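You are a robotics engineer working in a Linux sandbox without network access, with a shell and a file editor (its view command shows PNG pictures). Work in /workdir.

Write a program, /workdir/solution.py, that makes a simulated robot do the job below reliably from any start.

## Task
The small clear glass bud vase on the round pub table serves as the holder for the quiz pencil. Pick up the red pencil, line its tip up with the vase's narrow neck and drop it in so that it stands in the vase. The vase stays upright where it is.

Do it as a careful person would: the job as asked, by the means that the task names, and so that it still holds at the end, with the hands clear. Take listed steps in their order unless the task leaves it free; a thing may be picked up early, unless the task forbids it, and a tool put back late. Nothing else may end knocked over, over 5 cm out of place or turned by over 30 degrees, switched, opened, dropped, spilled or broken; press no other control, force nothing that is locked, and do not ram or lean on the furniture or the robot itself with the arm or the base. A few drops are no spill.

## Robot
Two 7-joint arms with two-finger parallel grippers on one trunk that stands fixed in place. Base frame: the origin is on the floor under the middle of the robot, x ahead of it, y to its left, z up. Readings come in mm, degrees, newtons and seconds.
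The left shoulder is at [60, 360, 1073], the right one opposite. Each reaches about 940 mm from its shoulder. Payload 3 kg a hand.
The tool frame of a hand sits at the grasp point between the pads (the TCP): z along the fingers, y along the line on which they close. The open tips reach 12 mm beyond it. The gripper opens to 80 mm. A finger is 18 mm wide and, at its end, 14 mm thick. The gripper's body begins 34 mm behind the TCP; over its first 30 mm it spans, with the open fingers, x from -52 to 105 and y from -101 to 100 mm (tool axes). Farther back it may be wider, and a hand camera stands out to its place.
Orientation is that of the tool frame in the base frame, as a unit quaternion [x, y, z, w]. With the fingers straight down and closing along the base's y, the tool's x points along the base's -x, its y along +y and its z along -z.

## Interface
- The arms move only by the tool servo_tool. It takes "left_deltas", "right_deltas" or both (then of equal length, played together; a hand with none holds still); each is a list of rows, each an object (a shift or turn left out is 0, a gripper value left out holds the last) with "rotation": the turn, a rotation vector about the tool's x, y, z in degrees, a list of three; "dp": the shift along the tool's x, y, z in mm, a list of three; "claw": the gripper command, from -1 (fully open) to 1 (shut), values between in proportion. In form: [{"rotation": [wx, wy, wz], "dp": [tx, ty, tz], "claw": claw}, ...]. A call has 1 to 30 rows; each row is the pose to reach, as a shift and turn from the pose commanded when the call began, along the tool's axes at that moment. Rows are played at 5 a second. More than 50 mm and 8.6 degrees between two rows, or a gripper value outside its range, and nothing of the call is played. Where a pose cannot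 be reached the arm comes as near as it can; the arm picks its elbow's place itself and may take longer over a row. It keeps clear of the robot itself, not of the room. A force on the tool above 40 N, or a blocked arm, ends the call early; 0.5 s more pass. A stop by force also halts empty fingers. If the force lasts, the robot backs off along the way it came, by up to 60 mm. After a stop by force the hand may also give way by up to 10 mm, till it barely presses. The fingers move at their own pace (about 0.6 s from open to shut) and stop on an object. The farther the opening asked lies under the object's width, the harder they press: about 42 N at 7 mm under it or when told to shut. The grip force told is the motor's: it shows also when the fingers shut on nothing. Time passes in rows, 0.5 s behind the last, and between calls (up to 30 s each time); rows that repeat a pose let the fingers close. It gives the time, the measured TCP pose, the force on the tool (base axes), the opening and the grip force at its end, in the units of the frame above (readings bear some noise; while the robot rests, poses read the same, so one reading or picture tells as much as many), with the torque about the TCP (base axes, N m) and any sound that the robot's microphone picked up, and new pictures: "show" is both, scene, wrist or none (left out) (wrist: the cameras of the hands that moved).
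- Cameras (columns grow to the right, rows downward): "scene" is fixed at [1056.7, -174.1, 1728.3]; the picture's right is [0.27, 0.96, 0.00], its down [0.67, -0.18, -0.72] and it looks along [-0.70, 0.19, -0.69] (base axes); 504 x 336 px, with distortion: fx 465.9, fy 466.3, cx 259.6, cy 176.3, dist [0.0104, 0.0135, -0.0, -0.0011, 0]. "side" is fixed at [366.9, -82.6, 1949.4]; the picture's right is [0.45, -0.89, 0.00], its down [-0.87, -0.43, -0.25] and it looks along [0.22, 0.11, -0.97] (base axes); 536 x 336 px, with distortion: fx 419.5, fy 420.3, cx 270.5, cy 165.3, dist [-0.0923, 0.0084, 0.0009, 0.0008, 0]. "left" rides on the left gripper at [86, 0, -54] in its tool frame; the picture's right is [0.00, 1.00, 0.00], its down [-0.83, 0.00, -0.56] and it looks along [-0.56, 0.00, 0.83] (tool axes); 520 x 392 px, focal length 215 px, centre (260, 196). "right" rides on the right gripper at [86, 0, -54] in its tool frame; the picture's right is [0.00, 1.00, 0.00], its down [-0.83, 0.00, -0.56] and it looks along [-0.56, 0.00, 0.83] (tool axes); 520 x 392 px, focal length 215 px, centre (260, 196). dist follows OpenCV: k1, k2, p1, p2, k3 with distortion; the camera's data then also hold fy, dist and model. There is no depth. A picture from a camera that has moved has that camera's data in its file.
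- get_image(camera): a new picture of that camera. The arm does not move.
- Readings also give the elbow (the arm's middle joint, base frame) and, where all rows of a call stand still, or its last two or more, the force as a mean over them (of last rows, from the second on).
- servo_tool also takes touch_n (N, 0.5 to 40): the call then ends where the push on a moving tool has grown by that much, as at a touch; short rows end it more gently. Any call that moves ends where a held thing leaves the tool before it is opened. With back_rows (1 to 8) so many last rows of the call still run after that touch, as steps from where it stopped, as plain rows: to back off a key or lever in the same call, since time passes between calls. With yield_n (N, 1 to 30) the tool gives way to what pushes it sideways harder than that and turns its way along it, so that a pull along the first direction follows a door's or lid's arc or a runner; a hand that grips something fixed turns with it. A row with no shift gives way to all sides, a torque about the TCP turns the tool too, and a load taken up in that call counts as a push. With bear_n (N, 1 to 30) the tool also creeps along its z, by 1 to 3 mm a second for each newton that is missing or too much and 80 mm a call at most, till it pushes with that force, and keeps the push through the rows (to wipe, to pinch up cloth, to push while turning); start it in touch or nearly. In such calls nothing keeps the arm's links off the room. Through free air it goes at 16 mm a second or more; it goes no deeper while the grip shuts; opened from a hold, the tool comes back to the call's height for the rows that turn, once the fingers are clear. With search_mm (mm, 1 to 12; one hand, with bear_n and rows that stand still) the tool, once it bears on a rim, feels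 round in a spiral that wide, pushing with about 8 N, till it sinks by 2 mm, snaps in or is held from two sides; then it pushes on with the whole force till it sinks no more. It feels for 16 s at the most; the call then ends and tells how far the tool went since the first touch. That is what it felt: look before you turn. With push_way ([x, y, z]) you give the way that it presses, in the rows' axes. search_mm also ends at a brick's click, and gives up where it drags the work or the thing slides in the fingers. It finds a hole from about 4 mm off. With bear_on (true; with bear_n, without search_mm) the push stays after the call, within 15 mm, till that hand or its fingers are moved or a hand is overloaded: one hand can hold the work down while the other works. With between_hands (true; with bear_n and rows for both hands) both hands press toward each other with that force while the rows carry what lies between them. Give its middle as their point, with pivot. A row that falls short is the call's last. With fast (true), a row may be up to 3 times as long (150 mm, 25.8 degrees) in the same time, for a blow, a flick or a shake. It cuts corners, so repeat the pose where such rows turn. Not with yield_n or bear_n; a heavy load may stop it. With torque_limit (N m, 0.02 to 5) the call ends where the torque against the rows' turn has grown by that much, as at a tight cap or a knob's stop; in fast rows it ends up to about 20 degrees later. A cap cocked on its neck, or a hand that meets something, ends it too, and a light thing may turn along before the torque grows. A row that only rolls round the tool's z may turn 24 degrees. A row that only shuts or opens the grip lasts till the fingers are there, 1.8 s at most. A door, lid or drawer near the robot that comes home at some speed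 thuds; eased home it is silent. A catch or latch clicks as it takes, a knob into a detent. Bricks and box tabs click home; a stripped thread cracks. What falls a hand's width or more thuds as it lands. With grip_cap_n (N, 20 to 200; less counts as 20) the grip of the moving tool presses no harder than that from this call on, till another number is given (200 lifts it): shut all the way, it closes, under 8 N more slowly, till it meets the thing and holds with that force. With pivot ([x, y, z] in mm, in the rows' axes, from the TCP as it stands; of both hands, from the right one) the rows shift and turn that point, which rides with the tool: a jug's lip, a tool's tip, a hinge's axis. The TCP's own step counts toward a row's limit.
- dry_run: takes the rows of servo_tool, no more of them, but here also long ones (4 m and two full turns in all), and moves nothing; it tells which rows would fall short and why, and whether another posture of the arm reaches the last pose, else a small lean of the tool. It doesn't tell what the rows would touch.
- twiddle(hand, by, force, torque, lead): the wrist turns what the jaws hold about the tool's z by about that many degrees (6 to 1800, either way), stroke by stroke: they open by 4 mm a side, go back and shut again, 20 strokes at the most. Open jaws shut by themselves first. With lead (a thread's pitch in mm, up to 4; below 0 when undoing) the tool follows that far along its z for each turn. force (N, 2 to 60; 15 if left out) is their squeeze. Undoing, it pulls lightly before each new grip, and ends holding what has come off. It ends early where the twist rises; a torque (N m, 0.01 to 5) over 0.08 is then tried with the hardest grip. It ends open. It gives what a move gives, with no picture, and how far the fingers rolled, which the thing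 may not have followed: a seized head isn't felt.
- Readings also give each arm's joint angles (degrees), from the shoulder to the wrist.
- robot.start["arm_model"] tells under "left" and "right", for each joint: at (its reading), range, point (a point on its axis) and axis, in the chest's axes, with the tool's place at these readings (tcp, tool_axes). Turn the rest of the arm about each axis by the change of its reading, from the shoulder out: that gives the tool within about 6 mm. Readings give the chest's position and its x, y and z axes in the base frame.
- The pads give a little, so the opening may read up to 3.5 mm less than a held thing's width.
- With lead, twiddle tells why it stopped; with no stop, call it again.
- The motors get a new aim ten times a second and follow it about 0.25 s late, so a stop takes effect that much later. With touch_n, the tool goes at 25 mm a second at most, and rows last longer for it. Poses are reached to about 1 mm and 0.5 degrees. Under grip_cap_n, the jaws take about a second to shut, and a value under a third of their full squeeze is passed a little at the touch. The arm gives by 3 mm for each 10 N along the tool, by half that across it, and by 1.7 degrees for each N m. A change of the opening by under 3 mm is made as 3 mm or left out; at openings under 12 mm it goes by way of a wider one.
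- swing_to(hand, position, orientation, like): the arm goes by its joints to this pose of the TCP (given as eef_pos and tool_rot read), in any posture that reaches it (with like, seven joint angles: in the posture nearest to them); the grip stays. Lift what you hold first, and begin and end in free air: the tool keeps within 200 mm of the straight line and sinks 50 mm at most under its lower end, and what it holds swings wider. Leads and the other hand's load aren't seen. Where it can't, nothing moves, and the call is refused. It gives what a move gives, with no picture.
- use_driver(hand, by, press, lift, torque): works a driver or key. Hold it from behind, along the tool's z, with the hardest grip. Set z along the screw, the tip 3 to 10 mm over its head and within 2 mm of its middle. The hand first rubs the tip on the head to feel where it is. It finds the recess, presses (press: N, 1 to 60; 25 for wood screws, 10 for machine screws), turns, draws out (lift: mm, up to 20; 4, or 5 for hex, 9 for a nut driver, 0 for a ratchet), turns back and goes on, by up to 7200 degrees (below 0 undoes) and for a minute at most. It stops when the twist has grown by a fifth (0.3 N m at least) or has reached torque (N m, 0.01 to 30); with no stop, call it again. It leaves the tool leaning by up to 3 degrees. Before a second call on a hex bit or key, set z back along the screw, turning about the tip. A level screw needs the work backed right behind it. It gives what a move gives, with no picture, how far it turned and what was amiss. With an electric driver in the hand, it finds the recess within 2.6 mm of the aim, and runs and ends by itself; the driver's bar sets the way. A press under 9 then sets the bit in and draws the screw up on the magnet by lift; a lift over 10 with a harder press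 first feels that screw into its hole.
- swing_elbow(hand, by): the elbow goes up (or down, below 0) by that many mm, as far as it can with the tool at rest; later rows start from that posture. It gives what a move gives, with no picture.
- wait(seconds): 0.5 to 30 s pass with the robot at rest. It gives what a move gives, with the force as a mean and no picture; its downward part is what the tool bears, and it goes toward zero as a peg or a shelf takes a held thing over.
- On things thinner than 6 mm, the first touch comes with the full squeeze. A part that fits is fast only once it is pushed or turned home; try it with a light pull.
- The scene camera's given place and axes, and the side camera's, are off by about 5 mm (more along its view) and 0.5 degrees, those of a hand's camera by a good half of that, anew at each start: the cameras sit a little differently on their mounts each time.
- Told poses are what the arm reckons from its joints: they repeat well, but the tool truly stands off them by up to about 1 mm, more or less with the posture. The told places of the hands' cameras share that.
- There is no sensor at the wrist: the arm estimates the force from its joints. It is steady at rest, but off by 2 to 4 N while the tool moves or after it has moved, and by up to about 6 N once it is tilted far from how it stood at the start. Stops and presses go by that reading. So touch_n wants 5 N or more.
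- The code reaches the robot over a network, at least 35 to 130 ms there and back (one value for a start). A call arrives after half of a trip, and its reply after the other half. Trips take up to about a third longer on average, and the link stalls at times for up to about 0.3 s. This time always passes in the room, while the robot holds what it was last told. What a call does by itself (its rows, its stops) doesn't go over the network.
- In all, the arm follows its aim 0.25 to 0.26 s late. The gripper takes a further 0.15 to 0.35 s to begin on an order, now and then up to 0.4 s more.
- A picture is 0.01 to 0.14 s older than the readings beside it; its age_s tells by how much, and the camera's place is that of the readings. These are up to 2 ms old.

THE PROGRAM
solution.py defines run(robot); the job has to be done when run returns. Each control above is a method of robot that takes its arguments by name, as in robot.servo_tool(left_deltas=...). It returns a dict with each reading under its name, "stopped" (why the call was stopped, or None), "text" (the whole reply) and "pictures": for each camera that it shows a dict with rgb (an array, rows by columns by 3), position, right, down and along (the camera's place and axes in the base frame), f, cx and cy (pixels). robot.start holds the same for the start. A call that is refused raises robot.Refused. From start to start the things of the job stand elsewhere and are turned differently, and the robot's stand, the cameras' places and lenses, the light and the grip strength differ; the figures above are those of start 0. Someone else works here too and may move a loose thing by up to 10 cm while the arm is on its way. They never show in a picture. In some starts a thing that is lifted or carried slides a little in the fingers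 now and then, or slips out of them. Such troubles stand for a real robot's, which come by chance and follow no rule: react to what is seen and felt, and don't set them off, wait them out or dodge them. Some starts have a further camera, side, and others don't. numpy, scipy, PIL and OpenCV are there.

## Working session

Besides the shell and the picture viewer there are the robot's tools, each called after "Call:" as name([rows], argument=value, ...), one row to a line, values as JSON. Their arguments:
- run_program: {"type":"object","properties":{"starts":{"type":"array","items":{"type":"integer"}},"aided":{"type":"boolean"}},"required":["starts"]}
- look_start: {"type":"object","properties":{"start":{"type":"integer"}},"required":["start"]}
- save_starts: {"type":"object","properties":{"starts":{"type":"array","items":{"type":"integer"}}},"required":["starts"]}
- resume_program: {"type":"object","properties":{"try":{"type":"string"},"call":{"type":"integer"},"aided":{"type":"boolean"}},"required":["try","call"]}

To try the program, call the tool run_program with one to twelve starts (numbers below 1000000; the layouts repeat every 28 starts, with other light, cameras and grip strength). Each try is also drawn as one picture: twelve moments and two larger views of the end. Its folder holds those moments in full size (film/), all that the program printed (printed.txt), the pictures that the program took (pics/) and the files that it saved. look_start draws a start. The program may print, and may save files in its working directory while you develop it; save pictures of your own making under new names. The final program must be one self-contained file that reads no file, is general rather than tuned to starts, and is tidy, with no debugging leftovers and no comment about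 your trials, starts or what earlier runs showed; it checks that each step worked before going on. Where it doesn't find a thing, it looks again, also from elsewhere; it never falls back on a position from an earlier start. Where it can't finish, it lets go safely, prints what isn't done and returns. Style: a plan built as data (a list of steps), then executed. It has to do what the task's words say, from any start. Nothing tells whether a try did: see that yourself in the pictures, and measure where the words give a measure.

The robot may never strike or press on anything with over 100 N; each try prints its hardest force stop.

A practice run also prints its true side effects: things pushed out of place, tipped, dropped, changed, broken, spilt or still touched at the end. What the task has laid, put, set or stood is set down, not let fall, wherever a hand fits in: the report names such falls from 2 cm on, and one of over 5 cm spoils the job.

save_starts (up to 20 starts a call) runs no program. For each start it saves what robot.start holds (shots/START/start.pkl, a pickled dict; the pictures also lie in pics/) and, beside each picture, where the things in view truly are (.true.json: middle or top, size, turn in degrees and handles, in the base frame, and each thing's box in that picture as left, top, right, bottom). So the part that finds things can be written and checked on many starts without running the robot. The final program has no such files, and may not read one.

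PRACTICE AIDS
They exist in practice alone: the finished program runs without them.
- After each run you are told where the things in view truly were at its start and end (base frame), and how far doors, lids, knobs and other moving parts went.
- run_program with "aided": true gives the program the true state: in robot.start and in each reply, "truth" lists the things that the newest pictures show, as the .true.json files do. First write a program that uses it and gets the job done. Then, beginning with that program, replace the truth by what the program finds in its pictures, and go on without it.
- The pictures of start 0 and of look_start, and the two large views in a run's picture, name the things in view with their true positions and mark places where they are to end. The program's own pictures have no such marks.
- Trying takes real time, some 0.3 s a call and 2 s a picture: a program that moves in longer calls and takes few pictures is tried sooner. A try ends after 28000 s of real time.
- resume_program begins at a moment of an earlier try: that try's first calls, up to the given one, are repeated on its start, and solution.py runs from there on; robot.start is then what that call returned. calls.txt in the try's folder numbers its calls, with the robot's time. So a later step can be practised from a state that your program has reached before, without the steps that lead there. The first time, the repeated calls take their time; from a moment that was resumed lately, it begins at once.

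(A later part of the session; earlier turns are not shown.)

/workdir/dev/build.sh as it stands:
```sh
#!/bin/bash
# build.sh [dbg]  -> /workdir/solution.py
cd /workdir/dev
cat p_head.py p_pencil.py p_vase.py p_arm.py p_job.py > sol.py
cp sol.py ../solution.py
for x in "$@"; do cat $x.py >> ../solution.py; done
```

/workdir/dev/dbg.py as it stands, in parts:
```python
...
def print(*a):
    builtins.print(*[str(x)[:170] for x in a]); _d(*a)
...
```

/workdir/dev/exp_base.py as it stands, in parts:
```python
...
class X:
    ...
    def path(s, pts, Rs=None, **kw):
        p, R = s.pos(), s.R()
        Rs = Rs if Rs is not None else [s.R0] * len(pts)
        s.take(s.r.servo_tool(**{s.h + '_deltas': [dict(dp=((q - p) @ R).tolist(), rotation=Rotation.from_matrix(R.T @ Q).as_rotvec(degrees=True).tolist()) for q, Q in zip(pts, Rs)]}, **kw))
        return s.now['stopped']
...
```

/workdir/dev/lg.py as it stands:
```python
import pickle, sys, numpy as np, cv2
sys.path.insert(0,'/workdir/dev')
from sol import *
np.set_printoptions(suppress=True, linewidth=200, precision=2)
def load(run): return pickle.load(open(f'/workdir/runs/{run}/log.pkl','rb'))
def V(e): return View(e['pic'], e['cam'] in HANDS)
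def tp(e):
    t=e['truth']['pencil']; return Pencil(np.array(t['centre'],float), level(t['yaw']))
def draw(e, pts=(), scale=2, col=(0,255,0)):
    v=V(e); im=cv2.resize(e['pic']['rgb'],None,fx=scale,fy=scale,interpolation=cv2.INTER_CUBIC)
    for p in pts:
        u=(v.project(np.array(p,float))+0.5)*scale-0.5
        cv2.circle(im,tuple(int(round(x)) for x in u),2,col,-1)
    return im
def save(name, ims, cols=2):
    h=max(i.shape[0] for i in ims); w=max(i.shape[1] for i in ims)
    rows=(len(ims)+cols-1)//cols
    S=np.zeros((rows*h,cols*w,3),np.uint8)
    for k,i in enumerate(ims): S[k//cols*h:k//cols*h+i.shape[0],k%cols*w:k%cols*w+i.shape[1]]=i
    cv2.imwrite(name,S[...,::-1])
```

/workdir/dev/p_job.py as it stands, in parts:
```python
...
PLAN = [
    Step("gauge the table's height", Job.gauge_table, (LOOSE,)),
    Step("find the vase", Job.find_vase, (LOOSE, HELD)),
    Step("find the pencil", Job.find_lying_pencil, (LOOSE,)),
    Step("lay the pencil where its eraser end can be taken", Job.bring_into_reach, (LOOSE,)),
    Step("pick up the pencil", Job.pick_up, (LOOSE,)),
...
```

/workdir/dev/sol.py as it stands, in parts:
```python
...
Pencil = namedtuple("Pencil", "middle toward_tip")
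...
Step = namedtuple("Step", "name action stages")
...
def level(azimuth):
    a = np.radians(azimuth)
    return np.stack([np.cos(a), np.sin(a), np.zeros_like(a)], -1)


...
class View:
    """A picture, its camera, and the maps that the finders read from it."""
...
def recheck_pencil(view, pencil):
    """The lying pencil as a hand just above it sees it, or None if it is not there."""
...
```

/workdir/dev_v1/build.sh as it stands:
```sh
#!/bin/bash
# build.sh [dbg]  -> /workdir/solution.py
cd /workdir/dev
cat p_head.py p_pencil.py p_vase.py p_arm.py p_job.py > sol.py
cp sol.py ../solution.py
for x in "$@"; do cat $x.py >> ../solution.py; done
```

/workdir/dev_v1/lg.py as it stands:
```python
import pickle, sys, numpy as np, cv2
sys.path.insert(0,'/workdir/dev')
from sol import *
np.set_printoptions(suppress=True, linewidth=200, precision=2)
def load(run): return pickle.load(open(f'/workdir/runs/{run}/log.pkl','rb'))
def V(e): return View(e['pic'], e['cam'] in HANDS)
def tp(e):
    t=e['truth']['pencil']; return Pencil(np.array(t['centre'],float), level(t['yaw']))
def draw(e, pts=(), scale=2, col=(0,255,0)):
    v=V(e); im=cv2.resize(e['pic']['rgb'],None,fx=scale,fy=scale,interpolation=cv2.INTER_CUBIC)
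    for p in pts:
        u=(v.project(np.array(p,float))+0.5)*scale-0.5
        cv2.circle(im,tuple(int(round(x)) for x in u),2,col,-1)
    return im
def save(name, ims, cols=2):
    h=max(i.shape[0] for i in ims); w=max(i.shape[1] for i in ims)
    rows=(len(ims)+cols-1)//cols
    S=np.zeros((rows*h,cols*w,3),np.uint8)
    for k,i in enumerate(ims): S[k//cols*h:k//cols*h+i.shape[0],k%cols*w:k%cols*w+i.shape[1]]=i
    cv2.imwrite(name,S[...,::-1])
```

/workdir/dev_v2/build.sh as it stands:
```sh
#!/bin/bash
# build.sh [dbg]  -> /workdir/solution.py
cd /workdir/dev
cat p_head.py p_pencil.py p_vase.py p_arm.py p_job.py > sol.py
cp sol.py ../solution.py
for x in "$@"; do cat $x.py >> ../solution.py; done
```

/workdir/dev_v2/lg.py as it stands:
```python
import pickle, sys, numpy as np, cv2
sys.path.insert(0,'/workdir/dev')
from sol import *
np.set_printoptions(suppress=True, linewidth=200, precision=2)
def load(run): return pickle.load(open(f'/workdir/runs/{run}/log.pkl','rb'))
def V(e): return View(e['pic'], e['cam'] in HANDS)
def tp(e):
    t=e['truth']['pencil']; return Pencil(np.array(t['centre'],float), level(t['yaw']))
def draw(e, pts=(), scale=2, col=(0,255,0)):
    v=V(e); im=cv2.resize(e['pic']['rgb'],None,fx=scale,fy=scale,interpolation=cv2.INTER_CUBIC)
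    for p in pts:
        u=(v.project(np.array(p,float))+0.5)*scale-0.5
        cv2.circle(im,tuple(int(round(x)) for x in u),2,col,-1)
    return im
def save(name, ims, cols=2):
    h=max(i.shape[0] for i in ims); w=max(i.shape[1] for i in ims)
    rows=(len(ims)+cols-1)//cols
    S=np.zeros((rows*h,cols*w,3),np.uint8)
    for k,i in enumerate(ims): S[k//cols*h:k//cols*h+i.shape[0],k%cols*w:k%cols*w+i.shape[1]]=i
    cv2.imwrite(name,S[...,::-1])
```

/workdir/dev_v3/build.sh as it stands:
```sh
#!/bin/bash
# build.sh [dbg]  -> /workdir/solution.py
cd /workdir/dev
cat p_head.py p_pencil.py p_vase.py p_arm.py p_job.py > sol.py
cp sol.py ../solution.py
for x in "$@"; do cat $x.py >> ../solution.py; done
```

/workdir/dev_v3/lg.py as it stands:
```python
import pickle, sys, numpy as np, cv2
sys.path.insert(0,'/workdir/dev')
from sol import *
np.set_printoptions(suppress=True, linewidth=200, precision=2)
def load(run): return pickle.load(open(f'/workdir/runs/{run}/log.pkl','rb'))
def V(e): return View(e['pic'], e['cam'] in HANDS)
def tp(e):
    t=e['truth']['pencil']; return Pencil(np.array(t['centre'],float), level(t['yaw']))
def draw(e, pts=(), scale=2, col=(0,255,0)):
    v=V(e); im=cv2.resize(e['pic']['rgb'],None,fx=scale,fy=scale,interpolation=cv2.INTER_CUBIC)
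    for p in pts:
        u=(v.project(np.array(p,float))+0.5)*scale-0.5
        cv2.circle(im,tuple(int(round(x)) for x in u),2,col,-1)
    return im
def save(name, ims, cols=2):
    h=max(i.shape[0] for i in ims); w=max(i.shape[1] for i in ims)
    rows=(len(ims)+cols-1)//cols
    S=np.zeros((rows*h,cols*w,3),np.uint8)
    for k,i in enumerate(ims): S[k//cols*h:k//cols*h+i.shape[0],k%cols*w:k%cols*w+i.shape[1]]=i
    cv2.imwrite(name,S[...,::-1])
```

```bash
cd /workdir && python dev/t13.py 023 | cut -c1-330; for s in 298 303; do grep -B7 -A2 " stop .*held thing" runs/023_start$s/detail.txt | cut -c1-150; done; grep -h "measure\|cross\|Could" runs/023_start299/detail.txt runs/023_start284/detail.txt | cut -c1-190
```

```text
023_start281 n 3 lip 0.16 |the pencil is not seen where MOVED93 true[2. 1.] err[-1.6 0. -0.2] held[62. -3.7 8.9] [-0. 1.7]
023_start284 n 4 lip 0.18 true[0. 0.] err[ 0. -0.1 0.8] held[-65. 2. 10.4] [-0.1 -0.1]
023_start285 n 3 lip 0.14 true[0. 0.] err[ 0. -0.5 -1.6] held[-60.1 -0.5 10.6] [0.1 1.7]
023_start286 n 3 lip 0.12 |the pencil is not seen where MOVED33 true[1. 0.] err[-0.9 0.3 1. ] held[-60.4 1.1 9.8] [ 0. -0.2]
023_start290 n 4 lip 0.15 true[1. 0.] err[-0.8 0. 0.1] held[59.9 -2.8 4.7] [-0. 0.1]
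023_start293 n 3 lip 0.18 true[ 0. -1.] err[-0.1 0.3 -0.1] held[64.9 -2.6 6.3] [-0.3 0.1]
023_start296 n 3 lip 0.17 true[1. 0.] err[-0.4 0.5 1.5] held[61.4 5.9 7.4] [0. 0.1]
023_start298 n 4 lip 0.15 STOP:the held thing left the [1108.4, 1306.7] |the pencil is not in the fin true[ 1. -1.] err[-0.2 0.8 -0.8] held[66. -1.4 7.2] [-0.2 -0.2]
023_start299 n 4 lip 0.12 true[ 1. -1.] err[-0.4 0.6 0.5] held[-67.7 -3.9 10.2] [-0.1 1.9]
023_start302 n 4 lip 0.14 true[ 0. -1.] err[0.1 0.8 0.9] held[56.1 2.8 11.2] [0. 2.]
023_start303 n 5 lip 0.13 |the pencil is not seen where MOVED57 STOP:the held thing left the [1218.5, 1302.3] |the left hand did not reach true[1. 0.] err[-0.7 0.2 -1. ] held[58.8 -1.2 17. ] [-0.2 5.2]
023_start305 n 3 lip 0.11 true[ 0. -1.] err[-0.4 0.7 -0.3] held[53.5 1.5 6.8] [ 0. -0.2]
   stop 30 stopped in row 13 (left hand): the force on the tool changed by as much as was asked; the commanded pose now lies on the row's lin [659.9, 
[ 34 t=61 cpu 6] bring_into_reach left loose table 1066.6 lip [ 671.8 -109.3 1214.7] pencil [ 620.   120.  1069.5] Grip(at=-62, camera_side=1, lean=0,
      lip match 0.24
   stop 44 stopped in row 7 (left hand): the force on the tool changed by as much as was asked; the commanded pose now lies on the row's line [577.3, 
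      inhand 46 pick_up 78.1 [64.2  0.6  9. ] 6.6 31.5 1079.0 0 [1066.0, 1074.0]
      inhand 47 pick_up 79.1 [64.4  1.   9. ] 6.6 30.7 1088.0 0 [1076.0, 1083.0]
      inhand 48 pick_up 80.3 [62.4 -0.1 38.4] 0.0 21.7 1108.4 0 [1066.0, 1074.0]
   stop 48 stopped in row 2 (left hand): the held thing left the tool; the commanded pose is now the measured one [580.0, 72.1, 1108.4] [646.3, -153.9
      inhand 49 pick_up 82.9 [ 61.9  -0.3 186.5] 0.0 21.6 1256.5 0 [1066.0, 1074.0]
[ 49 t=83 cpu 1] pick_up left held table 1066.6 lip [ 671.8 -109.3 1214.7] pencil [ 615.1  119.6 1070.4] Grip(at=-62, camera_side=1, lean=0, skew=0)
[ 30 t=39 cpu 1] bring_into_reach left loose table 1069.1 lip [ 569.2   29.2 1218.1] pencil [ 758.7  134.  1072.9] Grip(at=-62, camera_side=1, lean=0,
      lip match 0.23
   stop 43 stopped in row 7 (left hand): the force on the tool changed by as much as was asked; the commanded pose now lies on the row's line [708.4, 
      inhand 45 pick_up 61.4 [56.6  0.1  9.1] 6.6 30.9 1079.1 0 [1066.0, 1074.0]
      inhand 46 pick_up 62.4 [56.3 -1.   8.8] 6.6 30.8 1091.8 0 [1079.0, 1087.0]
      inhand 47 pick_up 63.4 [56.7 -0.6  8.7] 6.6 30.7 1111.7 0 [1099.0, 1107.0]
      inhand 48 pick_up 65.4 [ 39.3  11.1 148.4] 0.0 24.4 1218.5 72 [1065.0, 1075.0]
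   stop 48 stopped in row 8 (left hand): the held thing left the tool; the commanded pose is now the measured one [664.7, 120.2, 1218.5] [550.8, -84.4
[ 48 t=65 cpu 1] pick_up left held table 1066.6 lip [ 569.2   29.2 1218.1] pencil [ 761.6  135.  1070.4] Grip(at=-62, camera_side=1, lean=0, skew=0)
Could not pick up the pencil: the left hand did not reach its goal (stopped in row 8 (left hand): the held thing left the tool; the commanded pose is 
   measure 39 [8.6 2.1] held [-68.   -3.4  10.3] [0.  2.1]  true p-v [  4.  -3. 135.] tilt 92 est [  0.1   0.2 142.4] seen [  3.4  -1.2 135. ]
      cross [-0.  -0.4  0. ]
   measure 50 [1.9 0.2] held [-67.7  -3.8  10.7] [-0.  2.]  true p-v [  1.  -2. 112.] tilt 90 est [ -0.6  -0.4 111.6] seen [ -0.1  -1.6 112.7]
      cross [0. 0. 0.]
   measure 62 [0.9 0.2] held [-67.4  -2.9  10.4] [0.1 2. ]  true p-v [  1.  -1. 112.] tilt 90 est [  0.7   0.5 112.2] seen [  0.7  -0.9 113.3]
      cross [-0.  -0.4  0. ]
   measure 76 [0.2 0.2] held [-67.7  -3.9  10.2] [-0.1  1.9]  true p-v [ 1. -1. 73.] tilt 90 est [ 0.6 -0.4 73.5] seen [ 0.5  0.1 73.5]
   measure 38 [4.9 0.3] held [-64.9   2.   10.9] [-0.3  0. ]  true p-v [ -4.   3. 138.] tilt 90 est [  0.1   0.2 142.1] seen [ -5.3   2.  139.6]
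      cross [-0.3 -0.1  0. ]
   measure 46 [2.  0.8] held [-64.6   1.9  11. ] [-0.1 -0.8]  true p-v [  0.   1. 111.] tilt 90 est [ -0.2  -0.  111.9] seen [  0.    0.5 111.1]
      cross [-0.3 -0.1  0. ]
   measure 54 [1.2 0.5] held [-65.5   1.5  10.7] [-0.2 -0.8]  true p-v [  1.   1. 111.] tilt 90 est [  0.3  -0.4 112.6] seen [  0.7   0.6 111.2]
      cross [-0.3 -0.1  0. ]
   measure 64 [0.6 0.5] held [-65.    2.   10.4] [-0.1 -0.1]  true p-v [ 0.  0. 73.] tilt 90 est [ 0.  -0.1 73.8] seen [-0.4  0.1 73.8]
```

```bash
cd /workdir/dev && cat > inj_off.py <<'EOF'


_act = PLAN[7].action
def _off(job):
    _act(job); a = np.random.default_rng().uniform(0, 360); job.lip = job.lip + 2.7 * level(a); print('OFFSET', round(a))
PLAN[7] = Step(PLAN[7].name, _off, PLAN[7].stages)
EOF
./build.sh dbg inj_off
```

```text
(no output)
```

Call:
run_program(starts=[308,310,311,315,316,317,319,320,322,323], aided=true)

```text
start 308: the program ran to its end; ended at 143 s after 95 calls; force stops 0; side effects: none; picture: runs/024_start308/film.png
truly, at the start (base frame, mm): pencil middle [628.0, 139.0, 1070.0], turned 170.0 degrees; bud vase top [634.0, -143.0, 1078.0], turned 96.0 degrees; bud vase middle [634.0, -143.0, 1141.0], turned 96.0 degrees; marker middle [721.0, -269.0, 1075.0], turned -135.0 degrees
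truly, at the end (base frame, mm): pencil middle [634.0, -143.0, 1164.0], turned 165.0 degrees; bud vase top [634.0, -143.0, 1078.0], turned 96.0 degrees; bud vase middle [634.0, -143.0, 1141.0], turned 96.0 degrees
Could not pick up the pencil: the pencil is not seen where it lay
OFFSET 311
Done: the pencil stands in the vase.

start 310: the program ran to its end; ended at 194 s after 132 calls; force stops 0; side effects: none; picture: runs/024_start310/film.png
truly, at the start (base frame, mm): pencil middle [696.0, -64.0, 1070.0], turned -59.0 degrees; bud vase top [547.0, -6.0, 1078.0], turned 63.0 degrees; bud vase middle [547.0, -6.0, 1141.0], turned 63.0 degrees
truly, at the end (base frame, mm): pencil middle [546.0, -8.0, 1164.0], turned -35.0 degrees; bud vase top [547.0, -7.0, 1078.0], turned 63.0 degrees
Could not pick up the pencil: the pencil is not seen where it lay
OFFSET 290
   VASE MOVED 116 lower [547.0, -6.0, 1141.0] -> [547.0, -8.0, 1142.0] 1
   VASE MOVED 117 lower [547.0, -8.0, 1142.0] -> [547.0, -6.0, 1141.0] 0
Done: the pencil stands in the vase.

start 311: the program ran to its end; ended at 154 s after 100 calls; force stops 0; side effects: none; picture: runs/024_start311/film.png
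truly, at the start (base frame, mm): pencil middle [539.0, 47.0, 1070.0], turned 87.0 degrees; bud vase top [718.0, -51.0, 1078.0], turned -32.0 degrees; bud vase middle [718.0, -51.0, 1141.0], turned -32.0 degrees; marker middle [792.0, -269.0, 1075.0], turned -135.0 degrees
truly, at the end (base frame, mm): pencil middle [718.0, -52.0, 1164.0], turned -162.0 degrees; bud vase top [718.0, -51.0, 1078.0], turned -32.0 degrees
OFFSET 46
Done: the pencil stands in the vase.

start 315: the program ran to its end; ended at 117 s after 74 calls; force stops 0; side effects: none; picture: runs/024_start315/film.png
truly, at the start (base frame, mm): pencil middle [527.0, 43.0, 1070.0], turned -18.0 degrees; bud vase top [798.0, 21.0, 1078.0], turned -158.0 degrees; marker middle [757.0, -304.0, 1075.0], turned -135.0 degrees
truly, at the end (base frame, mm): pencil middle [798.0, 22.0, 1165.0], turned -72.0 degrees; bud vase top [798.0, 21.0, 1078.0], turned -158.0 degrees
OFFSET 325
Done: the pencil stands in the vase.

start 316: the program ran to its end; ended at 176 s after 122 calls; force stops 0; side effects: none; picture: runs/024_start316/film.png
truly, at the start (base frame, mm): pencil middle [619.0, -95.0, 1070.0], turned -136.0 degrees; bud vase top [571.0, -45.0, 1078.0], turned 173.0 degrees; bud vase middle [571.0, -45.0, 1141.0], turned 173.0 degrees; marker middle [827.0, -304.0, 1075.0], turned -135.0 degrees
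truly, at the end (base frame, mm): pencil middle [571.0, -44.0, 1164.0], turned 157.0 degrees; bud vase top [571.0, -45.0, 1078.0], turned 173.0 degrees
Could not pick up the pencil: the right hand did not reach its goal (stopped in row 7 (right hand): the held thing left the tool; the commanded pose is now the measured o
OFFSET 274
Done: the pencil stands in the vase.

start 317: the program ran to its end; ended at 140 s after 91 calls; force stops 0; side effects: none; picture: runs/024_start317/film.png
truly, at the start (base frame, mm): pencil middle [627.0, 216.0, 1070.0], turned 30.0 degrees; bud vase top [806.0, -68.0, 1078.0], turned 27.0 degrees; marker middle [757.0, -233.0, 1075.0], turned -135.0 degrees; bud vase middle [806.0, -68.0, 1141.0], turned 27.0 degrees
truly, at the end (base frame, mm): pencil middle [806.0, -67.0, 1165.0], turned -139.0 degrees
OFFSET 109
   VASE MOVED 74 lower [806.0, -66.0, 1142.0] -> [806.0, -68.0, 1141.0] 0
Done: the pencil stands in the vase.

start 319: the program ran to its end; ended at 184 s after 130 calls; force stops 0; side effects: none; picture: runs/024_start319/film.png
truly, at the start (base frame, mm): pencil middle [582.0, 204.0, 1070.0], turned -62.0 degrees; bud vase top [569.0, 57.0, 1078.0], turned -63.0 degrees; bud vase middle [569.0, 57.0, 1141.0], turned -63.0 degrees
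truly, at the end (base frame, mm): pencil middle [570.0, 57.0, 1165.0], turned 27.0 degrees; bud vase top [570.0, 58.0, 1078.0], turned -63.0 degrees; bud vase middle [570.0, 58.0, 1141.0], turned -63.0 degrees
Could not pick up the pencil: the pencil is not seen where it lay
Could not pick up the pencil: the left hand did not reach its goal (stopped in row 7 (left hand): the held thing left the tool; the commanded pose is now the measured one
OFFSET 355
   VASE MOVED 109 lower [569.0, 57.0, 1142.0] -> [571.0, 57.0, 1142.0] 1
Done: the pencil stands in the vase.

start 320: the program ran to its end; ended at 136 s after 96 calls; force stops 0; side effects: none; picture: runs/024_start320/film.png
truly, at the start (base frame, mm): pencil middle [390.0, 136.0, 1070.0], turned -67.0 degrees; bud vase top [636.0, -135.0, 1078.0], turned -111.0 degrees; bud vase middle [636.0, -135.0, 1141.0], turned -111.0 degrees; marker middle [580.0, -198.0, 1075.0], turned -135.0 degrees
truly, at the end (base frame, mm): pencil middle [636.0, -135.0, 1164.0], turned 90.0 degrees; bud vase top [636.0, -135.0, 1078.0], turned -111.0 degrees; marker middle [584.0, -194.0, 1074.0], turned -135.0 degrees; bud vase middle [636.0, -135.0, 1141.0], turned -111.0 degrees
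OFFSET 291
Done: the pencil stands in the vase.

start 322: the program ran to its end; ended at 153 s after 101 calls; force stops 0; side effects: none; picture: runs/024_start322/film.png
truly, at the start (base frame, mm): pencil middle [489.0, -61.0, 1070.0], turned 37.0 degrees; bud vase top [675.0, -122.0, 1078.0], turned 153.0 degrees; bud vase middle [675.0, -122.0, 1141.0], turned 153.0 degrees; marker middle [792.0, -340.0, 1075.0], turned -135.0 degrees
truly, at the end (base frame, mm): pencil middle [674.0, -122.0, 1164.0], turned 51.0 degrees; bud vase top [675.0, -122.0, 1078.0], turned 153.0 degrees
Could not pick up the pencil: the pencil is not seen where it lay
OFFSET 312
Done: the pencil stands in the vase.

start 323: the program ran to its end; ended at 118 s after 78 calls; force stops 0; side effects: none; picture: runs/024_start323/film.png
truly, at the start (base frame, mm): pencil middle [645.0, -41.0, 1070.0], turned 29.0 degrees; bud vase top [824.0, -86.0, 1078.0], turned 111.0 degrees; marker middle [792.0, -269.0, 1075.0], turned -135.0 degrees; bud vase middle [824.0, -86.0, 1141.0], turned 111.0 degrees
truly, at the end (base frame, mm): pencil middle [824.0, -86.0, 1164.0], turned -50.0 degrees; bud vase top [824.0, -85.0, 1078.0], turned 111.0 degrees
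OFFSET 156
Done: the pencil stands in the vase.
```

```bash
cd /workdir && python dev/t13.py 024 | grep -o "^024_start[0-9]*\|catch" | tr '\n' ' '; echo; cd dev; python - <<'EOF'
from lg import *
for run in ('024_start320','019_start277'):
    last=None
    for e in load(run):
        m=e['truth'].get('marker')
        if m and m['centre']!=last: last=m['centre']; print(run,e['n'],e['step'],e['now']['time'],last,m['tilt'],e['now']['left_eef_pos'],e['now']['right_eef_pos'])
EOF
./build.sh; cd ..; awk 'length>120' solution.py | wc -l; python -m pyflakes solution.py 2>&1 | head; diff candidate1.py solution.py; cp solution.py candidate2.py
```

```text
024_start308 catch 024_start310 024_start311 catch 024_start315 024_start316 catch catch catch 024_start317 catch catch catch catch 024_start319 catch catch 024_start320 catch 024_start322 catch catch catch 024_start323 
024_start320 0 start 0.0 [580.0, -198.0, 1075.0] 1 [445.5, 191.4, 1384.9] [463.1, -144.6, 1328.7]
024_start320 36 pick_up 47.0 [584.0, -194.0, 1074.0] 33 [368.7, 190.9, 1078.7] [604.4, -147.0, 1316.6]
019_start277 0 start 0.0 [721.0, -269.0, 1075.0] 1 [600.5, 296.5, 1304.4] [455.9, -165.7, 1353.0]
019_start277 20 pick_up 30.9 [717.0, -273.0, 1074.0] 33 [629.8, 120.1, 1078.6] [769.6, -147.3, 1289.2]
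0
python3.13: No module named pyflakes
4,5c4,5
< the neck. The other hand's camera watches tip and lip from two sides, so the errors
< of the camera's mount cancel out of the offset between them.
---
> the neck. The other hand's camera watches tip and lip from two sides, and the scene
> camera from a third; the errors of the mounts cancel out of the offset between them.
96a97,100
> def between(pencil, other, share):
>     return Pencil(*(a + share * (b - a) for a, b in zip(pencil, other)))
> 
> 
425c429
<     return line if line and angle(line.toward_tip, -UP) < 15 and off_axis(lip, line) < LIP_RADIUS else None
---
>     return line if line and angle(line.toward_tip, -UP) < 15 and off_axis(lip, line) < LIP_RADIUS + 7 else None
483c487,488
<     return unit(lips[np.argmax(smooth)] - view.eye), smooth.max()
---
>     middle = cv2.GaussianBlur(smooth, (0, 0), 3.5) * (smooth > 0.7 * smooth.max())
>     return unit(lips[np.argmax(middle)] - view.eye), smooth.max()
499a505,518
> def cross_check(overview, views, lip, pencil):
>     """The lip's place, corrected by how a third camera shows it beside the held pencil, if it shows both."""
>     acrosses = [unit(np.cross(lip - view.eye, UP)) for view in (*views, overview)]
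>     along, line = np.arange(RED_FROM + 25, RED_TO - 2, 2.0), pencil
>     for slack, lean in ((14, 2), (3, 1.5)):
>         line = fit_shaft(overview, line, acrosses[-1], along, slack, lean)
>     expected = lip + point_on(line, RED_TO) - point_on(pencil, RED_TO)
>     ray, match = fit_lip(overview, expected, 10)
>     offset = (overview.eye + ray * np.linalg.norm(expected - overview.eye) - expected) @ acrosses[-1]
>     if shaft_redness(overview, point_on(line, along), acrosses[-1]) < 0.25 or match < 0.11 or abs(offset) > 5:
>         return lip
>     return lip + np.linalg.lstsq(acrosses, [0, 0, offset], rcond=None)[0]
> 
> 
1099c1118
<         """Lower the tip inside the neck; where it catches, lift it a little and try beside that place."""
---
>         """Lower the tip inside the neck; where it catches, ease off and try beside that place."""
1101c1120,1121
<         for nudge in (np.zeros(3), *1.6 * level(np.array([0, 180, 60, 240, 120, 300]))):
---
>         around = level(np.array([0, 180, 90, 270, 45, 225, 135, 315]))
>         for nudge in (np.zeros(3), *1.8 * around, *3.2 * around):
1109c1129
<             rig.glide(self.hand, raised(rig.pose(self.hand), 5))
---
>             rig.glide(self.hand, raised(rig.pose(self.hand), 1))  # any higher, a caught tip may lift the vase
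1112,1113c1132
<     def sight_pencil(self, views):
<         """Bring the held pencil's place up to date; gives how far its axis misses the lip's middle, and its tilt."""
---
>     def sight_pencil(self, views, lip):
1115,1116c1134
<         pose = self.rig.pose(self.hand)
<         pencil = find_held(views, pose, self.rig.held[self.hand], self.lip)
---
>         pencil = find_held(views, self.rig.pose(self.hand), self.rig.held[self.hand], lip)
1119,1120c1137,1142
<         self.rig.held[self.hand] = in_hand(pose, pencil)
<         return off_axis(self.lip, pencil), angle(pencil.toward_tip, -UP)
---
>         return pencil
> 
>     def believe(self, pencil, share):
>         """Move the held pencil's place in the hand this share of the way to where it was seen."""
>         rig = self.rig
>         rig.held[self.hand] = between(rig.held[self.hand], in_hand(rig.pose(self.hand), pencil), share)
1179c1201,1202
<         corrected = False
---
>         """Look and correct, by the mean of the looks that agree, till a further look changes little."""
>         rig, agreeing = self.rig, 0
1181c1204
<             views = self.rig.look_from(OTHER[self.hand], self.watch)
---
>             views = rig.look_from(OTHER[self.hand], self.watch)
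1185,1192c1208,1215
<             self.lip = lip
<             miss, tilt = self.sight_pencil(views)
<             if corrected and miss < 1.5 and tilt < 1.2:
<                 return
<             corrected = tilt < 5
<             if corrected:
<                 self.rig.glide(self.hand, self.upright_at(HOVER), step=4)
<             else:
---
>             pencil = self.sight_pencil(views, lip)
>             lip = cross_check(rig.look("scene"), views, lip, pencil)
>             tip, tilt = point_on(pencil, TIP_END) - lip, angle(pencil.toward_tip, -UP)
>             miss = np.linalg.norm(tip[:2])
>             agreeing = agreeing + 1 if miss < 4 and abs(tip[2] - HOVER) < 6 and tilt < 1.5 else 1
>             self.lip = self.lip + (lip - self.lip) / agreeing
>             self.believe(pencil, 1 / agreeing)
>             if tilt > 5:
1193a1217,1220
>                 continue
>             rig.glide(self.hand, self.upright_at(HOVER), step=4)
>             if agreeing > 1 and miss / agreeing < 0.7:
>                 return
1201,1202c1228,1230
<         miss, tilt = self.sight_pencil(rig.look_from(OTHER[self.hand], self.watch))
<         if miss > 4 or tilt > 4:
---
>         pencil = self.sight_pencil(rig.look_from(OTHER[self.hand], self.watch), self.lip)
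>         miss, tilt = off_axis(self.lip, pencil), angle(pencil.toward_tip, -UP)
>         if miss > 5 or tilt > 4:
1203a1232,1233
>         if miss > 2.5 or tilt > 1.5:
>             self.believe(pencil, 1)
```

Call:
run_program(starts=[392,393,394,395,396,397,398,399,400,401,402,403])

```text
start 392: the program ran to its end; ended at 115 s after 74 calls; force stops 0; side effects: none; picture: runs/025_start392/film.png
truly, at the start (base frame, mm): pencil middle [628.0, 139.0, 1070.0], turned 170.0 degrees; bud vase top [634.0, -143.0, 1078.0], turned 96.0 degrees; bud vase middle [634.0, -143.0, 1141.0], turned 96.0 degrees; marker middle [721.0, -269.0, 1075.0], turned -135.0 degrees
truly, at the end (base frame, mm): pencil middle [633.0, -144.0, 1164.0], turned 119.0 degrees; bud vase top [634.0, -143.0, 1078.0], turned 96.0 degrees; bud vase middle [634.0, -143.0, 1141.0], turned 96.0 degrees
Done: the pencil stands in the vase.

start 393: the program ran to its end; ended at 129 s after 79 calls; force stops 0; side effects: none; picture: runs/025_start393/film.png
truly, at the start (base frame, mm): pencil middle [584.0, -49.0, 1070.0], turned 162.0 degrees; bud vase top [782.0, 76.0, 1078.0], turned -97.0 degrees; marker middle [792.0, -198.0, 1075.0], turned -135.0 degrees
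truly, at the end (base frame, mm): pencil middle [783.0, 76.0, 1164.0], turned 178.0 degrees; bud vase top [782.0, 76.0, 1078.0], turned -97.0 degrees
Done: the pencil stands in the vase.

start 394: the program ran to its end; ended at 165 s after 109 calls; force stops 0; side effects: none; picture: runs/025_start394/film.png
truly, at the start (base frame, mm): pencil middle [696.0, -64.0, 1070.0], turned -59.0 degrees; bud vase top [547.0, -6.0, 1078.0], turned 63.0 degrees; bud vase middle [547.0, -6.0, 1141.0], turned 63.0 degrees; marker middle [863.0, -269.0, 1075.0], turned -135.0 degrees
truly, at the end (base frame, mm): pencil middle [546.0, -6.0, 1164.0], turned -172.0 degrees; bud vase top [547.0, -6.0, 1078.0], turned 63.0 degrees
Could not pick up the pencil: the right hand did not reach its goal (stopped in row 6 (right hand): the held thing left the tool; the commanded pose is now the measured one)
Done: the pencil stands in the vase.

start 395: the program ran to its end; ended at 301 s after 206 calls; force stops 0; side effects: none; picture: runs/025_start395/film.png
truly, at the start (base frame, mm): pencil middle [539.0, 47.0, 1070.0], turned 87.0 degrees; bud vase top [718.0, -52.0, 1078.0], turned -32.0 degrees; bud vase middle [718.0, -52.0, 1141.0], turned -32.0 degrees
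truly, at the end (base frame, mm): pencil middle [719.0, -53.0, 1164.0], turned -93.0 degrees; bud vase top [718.0, -52.0, 1078.0], turned -32.0 degrees
Could not pick up the pencil: the pencil is not seen where it lay
Could not pick up the pencil: the fingers could not be set round the pencil
Could not pick up the pencil: the right hand did not reach its goal (stopped in row 9 (right hand): the held thing left the tool; the commanded pose is now the measured one)
Could not pick up the pencil: the pencil is not in the fingers
Done: the pencil stands in the vase.

start 396: the program ran to its end; ended at 126 s after 76 calls; force stops 0; side effects: none; picture: runs/025_start396/film.png
truly, at the start (base frame, mm): pencil middle [644.0, -47.0, 1070.0], turned -101.0 degrees; bud vase top [816.0, -6.0, 1078.0], turned 71.0 degrees
truly, at the end (base frame, mm): pencil middle [816.0, -5.0, 1164.0], turned 97.0 degrees; bud vase top [816.0, -6.0, 1078.0], turned 71.0 degrees
Done: the pencil stands in the vase.

start 397: the program ran to its end; ended at 153 s after 104 calls; force stops 0; side effects: none; picture: runs/025_start397/film.png
truly, at the start (base frame, mm): pencil middle [662.0, 185.0, 1070.0], turned 123.0 degrees; bud vase top [635.0, 83.0, 1078.0], turned 69.0 degrees; bud vase middle [635.0, 83.0, 1141.0], turned 69.0 degrees; marker middle [757.0, -304.0, 1075.0], turned -135.0 degrees
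truly, at the end (base frame, mm): pencil middle [636.0, 83.0, 1164.0], turned 74.0 degrees; bud vase top [635.0, 83.0, 1078.0], turned 69.0 degrees
Could not lay the pencil where its eraser end can be taken: the pencil is not seen where it lay
Done: the pencil stands in the vase.

start 398: the program ran to its end; ended at 168 s after 104 calls; force stops 0; side effects: none; picture: runs/025_start398/film.png
truly, at the start (base frame, mm): pencil middle [823.0, 42.0, 1070.0], turned 121.0 degrees; bud vase top [858.0, -112.0, 1078.0], turned -64.0 degrees; bud vase middle [858.0, -112.0, 1141.0], turned -64.0 degrees
truly, at the end (base frame, mm): pencil middle [859.0, -113.0, 1164.0], turned -40.0 degrees; bud vase top [858.0, -112.0, 1078.0], turned -64.0 degrees
Done: the pencil stands in the vase.

start 399: the program ran to its end; ended at 155 s after 102 calls; force stops 0; side effects: none; picture: runs/025_start399/film.png
truly, at the start (base frame, mm): pencil middle [527.0, 43.0, 1070.0], turned -18.0 degrees; bud vase top [798.0, 21.0, 1078.0], turned -158.0 degrees
truly, at the end (base frame, mm): pencil middle [797.0, 21.0, 1164.0], turned -23.0 degrees; bud vase top [798.0, 21.0, 1078.0], turned -158.0 degrees
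Could not pick up the pencil: the pencil is not seen where it lay
Done: the pencil stands in the vase.

start 400: the program ran to its end; ended at 113 s after 76 calls; force stops 0; side effects: none; picture: runs/025_start400/film.png
truly, at the start (base frame, mm): pencil middle [619.0, -95.0, 1070.0], turned -136.0 degrees; bud vase top [571.0, -45.0, 1078.0], turned 173.0 degrees; bud vase middle [571.0, -45.0, 1141.0], turned 173.0 degrees; marker middle [827.0, -304.0, 1075.0], turned -135.0 degrees
truly, at the end (base frame, mm): pencil middle [571.0, -45.0, 1164.0], turned -111.0 degrees; bud vase top [571.0, -45.0, 1078.0], turned 173.0 degrees
Done: the pencil stands in the vase.

start 401: the program ran to its end; ended at 128 s after 83 calls; force stops 0; side effects: none; picture: runs/025_start401/film.png
truly, at the start (base frame, mm): pencil middle [627.0, 216.0, 1070.0], turned 30.0 degrees; bud vase top [806.0, -68.0, 1078.0], turned 27.0 degrees; marker middle [757.0, -233.0, 1075.0], turned -135.0 degrees; bud vase middle [806.0, -68.0, 1141.0], turned 27.0 degrees
truly, at the end (base frame, mm): pencil middle [806.0, -68.0, 1164.0], turned -78.0 degrees
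Done: the pencil stands in the vase.

start 402: the program ran to its end; ended at 240 s after 149 calls; force stops 0; side effects: none; picture: runs/025_start402/film.png
truly, at the start (base frame, mm): pencil middle [747.0, 103.0, 1070.0], turned -92.0 degrees; bud vase top [856.0, -34.0, 1078.0], turned 102.0 degrees; marker middle [827.0, -304.0, 1075.0], turned -135.0 degrees; bud vase middle [856.0, -34.0, 1141.0], turned 102.0 degrees
truly, at the end (base frame, mm): pencil middle [857.0, -35.0, 1164.0], turned 149.0 degrees; bud vase top [856.0, -34.0, 1078.0], turned 102.0 degrees
Could not lay the pencil where its eraser end can be taken: the left hand did not reach its goal (stopped in row 5 (left hand): the held thing left the tool; the commanded pose is now the measured one)
Could not lay the pencil where its eraser end can be taken: the left hand did not reach its goal (stopped (left hand): the held thing left the tool; the commanded pose is now the measured one)
Done: the pencil stands in the vase.

start 403: the program ran to its end; ended at 169 s after 121 calls; force stops 0; side effects: none; picture: runs/025_start403/film.png
truly, at the start (base frame, mm): pencil middle [582.0, 204.0, 1070.0], turned -62.0 degrees; bud vase top [569.0, 57.0, 1078.0], turned -63.0 degrees; bud vase middle [569.0, 57.0, 1141.0], turned -63.0 degrees; marker middle [757.0, -233.0, 1075.0], turned -135.0 degrees
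truly, at the end (base frame, mm): pencil middle [571.0, 57.0, 1164.0], turned 165.0 degrees; bud vase top [569.0, 57.0, 1078.0], turned -63.0 degrees; bud vase middle [569.0, 57.0, 1141.0], turned -63.0 degrees
Could not pick up the pencil: the left hand did not reach its goal (stopped in row 1 (left hand): the held thing left the tool; the commanded pose is now the measured one)
Could not pick up the pencil: the pencil is not seen where it lay
Done: the pencil stands in the vase.
```

View /workdir/runs/025_start395/film.png

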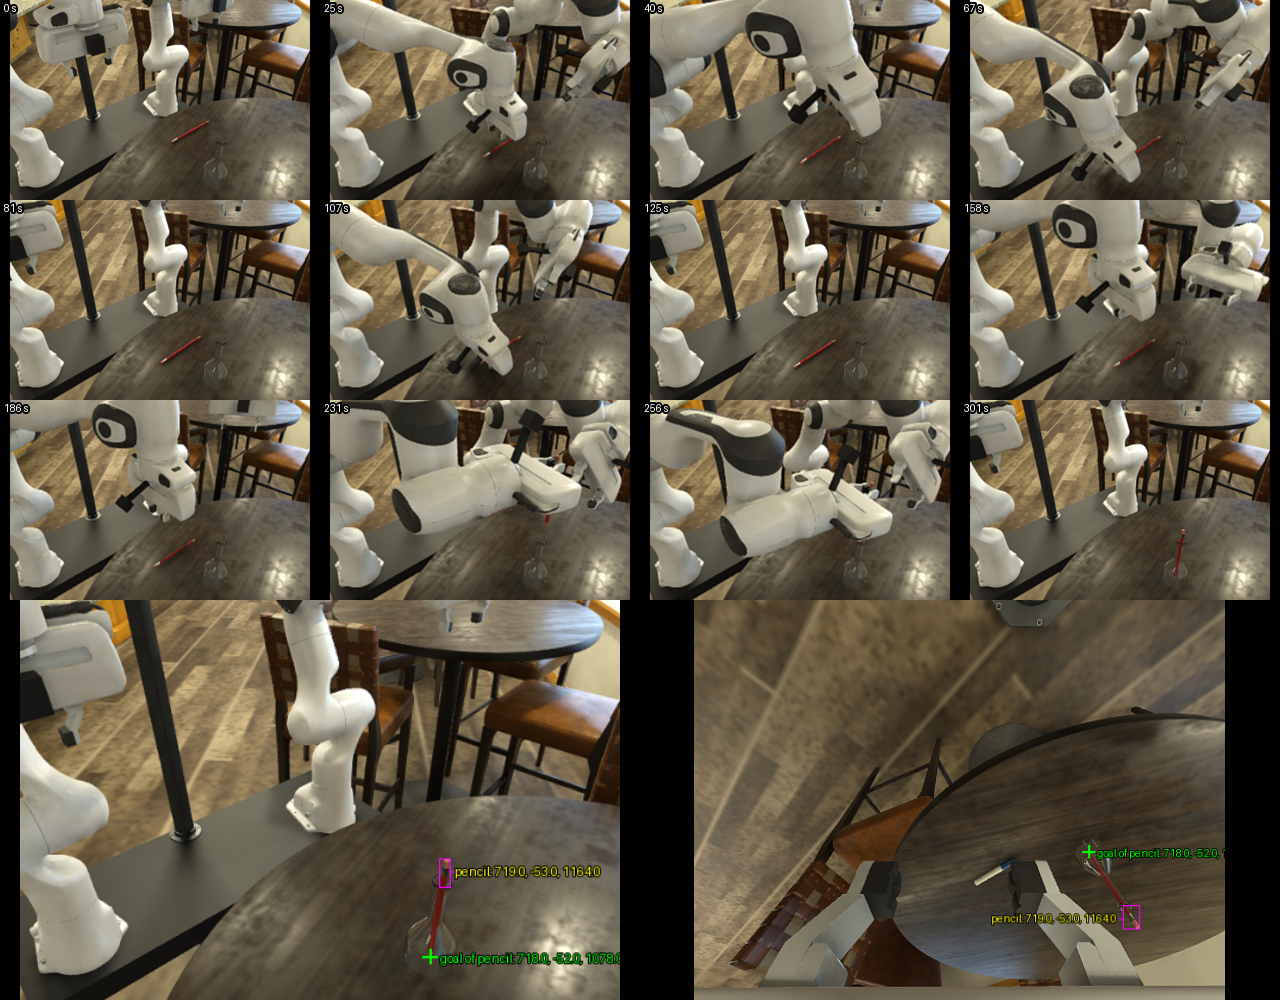

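```bash
cd /workdir/runs/025_start395 && ls . && ls pics | grep png | tr '\n' ' ' && sed -n '28,75p' calls.txt | tr '\n' ';'; cat /workdir/dev/sheet.py
```

```text
calls.txt
film
film.png
pics
printed.txt
solution.py
000_left.png 000_right.png 000_scene.png 000_side.png 006_right.png 011_right.png 017_left.png 020_right.png 026_scene.png 027_side.png 028_left.png 029_right.png 032_right.png 037_right.png 045_left.png 047_right.png 051_right.png 054_right.png 058_right.png 067_scene.png 068_side.png 069_left.png 070_right.png 073_right.png 078_right.png 086_left.png 088_right.png 092_right.png 105_scene.png 106_side.png 107_left.png 108_right.png 111_right.png 116_right.png 124_left.png 126_right.png 130_right.png 141_scene.png 142_side.png 143_left.png 144_right.png 148_right.png 153_right.png 164_left.png 166_right.png 170_right.png 189_left.png 194_left.png 195_scene.png 199_left.png 203_left.png 204_scene.png 210_left.png 214_left.png 232_right.png 236_right.png 28 41.6 s swing_to;29 43.2 s swing_to;30 44.4 s wait;31 44.5 s get_image;32 47.0 s servo_tool;33 49.4 s swing_to;34 51.0 s swing_to;35 54.8 s swing_to;36 56.0 s wait;37 56.0 s get_image;38 57.8 s servo_tool;39 57.9 s get_image;40 59.3 s servo_tool;41 61.4 s servo_tool;42 61.5 s get_image;43 63.3 s servo_tool;44 65.2 s servo_tool;45 65.2 s get_image;46 67.1 s servo_tool;47 69.0 s servo_tool;48 69.0 s get_image;49 70.1 s servo_tool;50 71.5 s servo_tool;51 74.0 s servo_tool;52 77.2 s swing_to;53 78.8 s swing_to;54 80.6 s swing_to;55 80.7 s get_image;56 80.8 s get_image;57 80.8 s get_image;58 80.9 s get_image;59 84.4 s swing_to;60 85.6 s wait;61 85.6 s get_image;62 87.2 s swing_to;63 88.8 s swing_to;64 90.0 s wait;65 90.1 s get_image;66 92.6 s servo_tool;67 94.2 s swing_to;68 96.6 s swing_to;69 100.1 s swing_to;70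 101.2 s wait;71 101.3 s get_image;72 103.1 s servo_tool;73 103.2 s get_image;74 104.6 s servo_tool;75 106.6 s servo_tool;import sys,cv2,numpy as np
out,cols,w=sys.argv[1],int(sys.argv[2]),int(sys.argv[3])
ims=[]
for f in sys.argv[4:]:
    im=cv2.resize(cv2.imread(f),(w,w*3//4),interpolation=cv2.INTER_CUBIC); cv2.putText(im,f.split('/')[-1][:-4],(4,16),0,0.5,(0,255,255),1); ims.append(im)
while len(ims)%cols: ims.append(ims[0]*0)
cv2.imwrite(out,np.vstack([np.hstack(ims[i:i+cols]) for i in range(0,len(ims),cols)]))
```

```bash
cd /workdir/runs/025_start395/pics && python /workdir/dev/sheet.py /workdir/dev/a.png 3 520 047_right.png 051_right.png 054_right.png 058_right.png 088_right.png 092_right.png; cat 051_right.json | head -c 600; for f in 047 051 054 058 088 092; do python -c "
import json;d=json.load(open('${f}_right.json'));print('$f',d.get('position'))"; done
```

```text
{"position": [582.3, -201.5, 1115.8], "right": [-0.9999, -0.0128, -0.0017], "down": [-0.01, 0.6939, 0.72], "along": [-0.008, 0.72, -0.694], "f": 215.2, "cx": 260.0, "cy": 196.0, "age_s": 0.069}047 [578.5, -197.7, 1145.8]
051 [582.3, -201.5, 1115.8]
054 [582.9, -226.5, 1115.6]
058 [582.7, -248.1, 1115.7]
088 [579.2, -197.5, 1145.2]
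092 [581.5, -203.9, 1115.6]
```

View /workdir/dev/a.png

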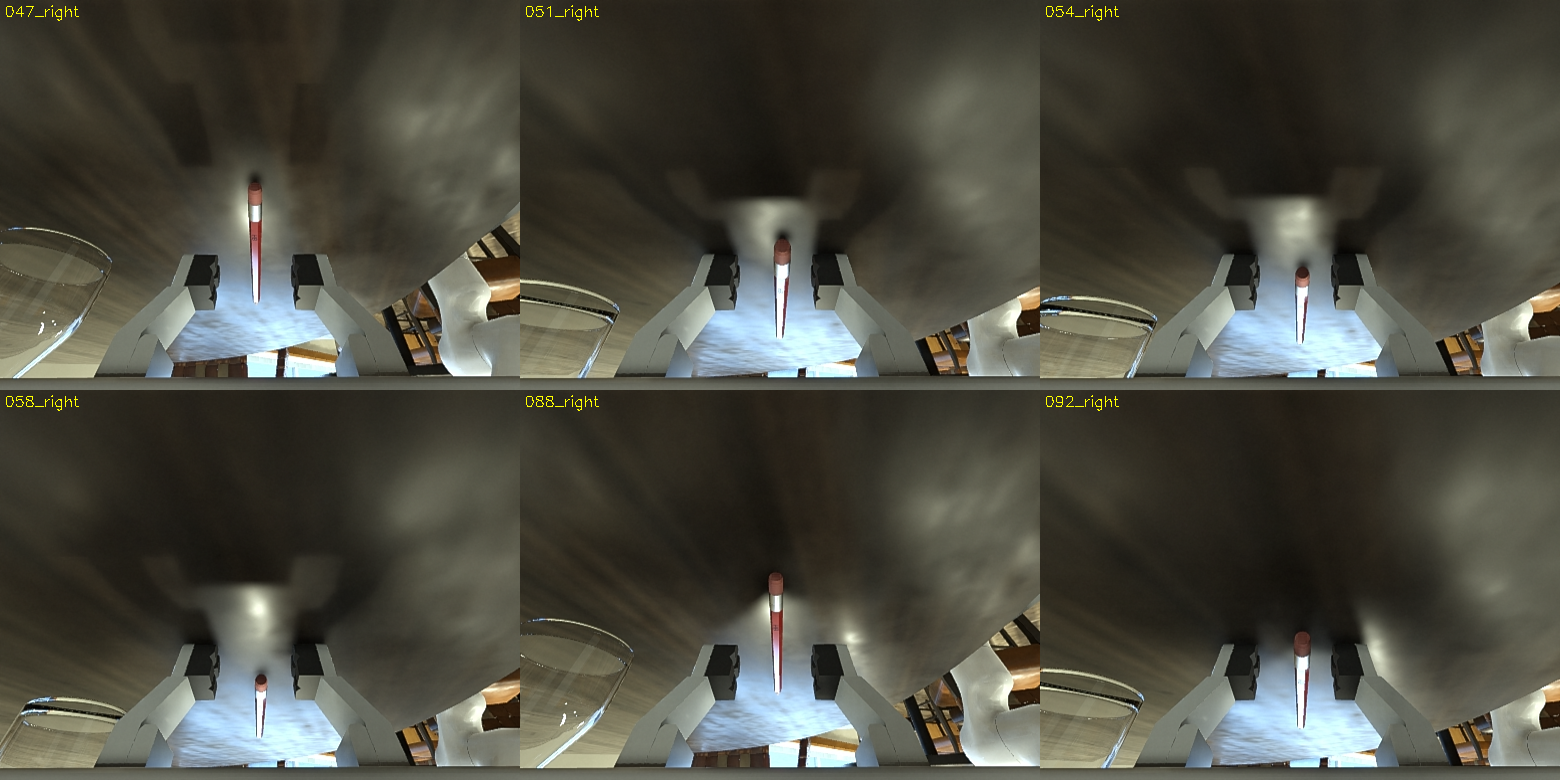

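```bash
cd /workdir/dev && cat > t29.py <<'EOF'
from lg import *
import glob,os,json
D=[]
for d in sorted(glob.glob('/workdir/runs/0[012]*')):
    if not os.path.exists(d+'/log.pkl') or int(os.path.basename(d)[:3])<9: continue
    try: L=load(os.path.basename(d))
    except Exception: continue
    for e in L:
        if e['step'] in('pick_up','bring_into_reach') and e['cam']==e.get('hand') and e['now'][e['cam']+'_eef_pos'][2]<1130 and 'pencil' in e['fresh'] and e['pencil'] is not None:
            p=tp(e)
            if np.linalg.norm(p.middle-e['pencil'][0])<14 and abs(p.middle[2]-1070)<2: D.append((os.path.basename(d),e['n'],e['pic'],tuple(p)))
for f in ('047','051','054','058','088','092'):
    b=f'/workdir/runs/025_start395/pics/{f}_right'; pic=json.load(open(b+'.json')); pic['rgb']=cv2.imread(b+'.png')[...,::-1].copy()
    D.append(('395',int(f),pic,(np.array([583.,-55.,1070.]),level(90.5))))
pickle.dump(D,open('close.pkl','wb')); print(len(D))
for x in D[-6:]:
    r=recheck_pencil(View(x[2],True),Pencil(*x[3])); print(x[1],r)
EOF
python t29.py
```

```text
332
47 Pencil(middle=array([ 579.87,  -40.53, 1070.  ]), toward_tip=array([-0.01,  1.  ,  0.  ]))
51 Pencil(middle=array([ 580.14,  -71.53, 1070.  ]), toward_tip=array([-0.01,  1.  ,  0.  ]))
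54 None
58 Pencil(middle=array([ 580.  ,  -55.03, 1070.  ]), toward_tip=array([-0.01,  1.  ,  0.  ]))
88 Pencil(middle=array([ 580.39,  -42.02, 1070.  ]), toward_tip=array([-0.01,  1.  ,  0.  ]))
92 Pencil(middle=array([ 580.38,  -41.52, 1070.  ]), toward_tip=array([-0.01,  1.  ,  0.  ]))
```

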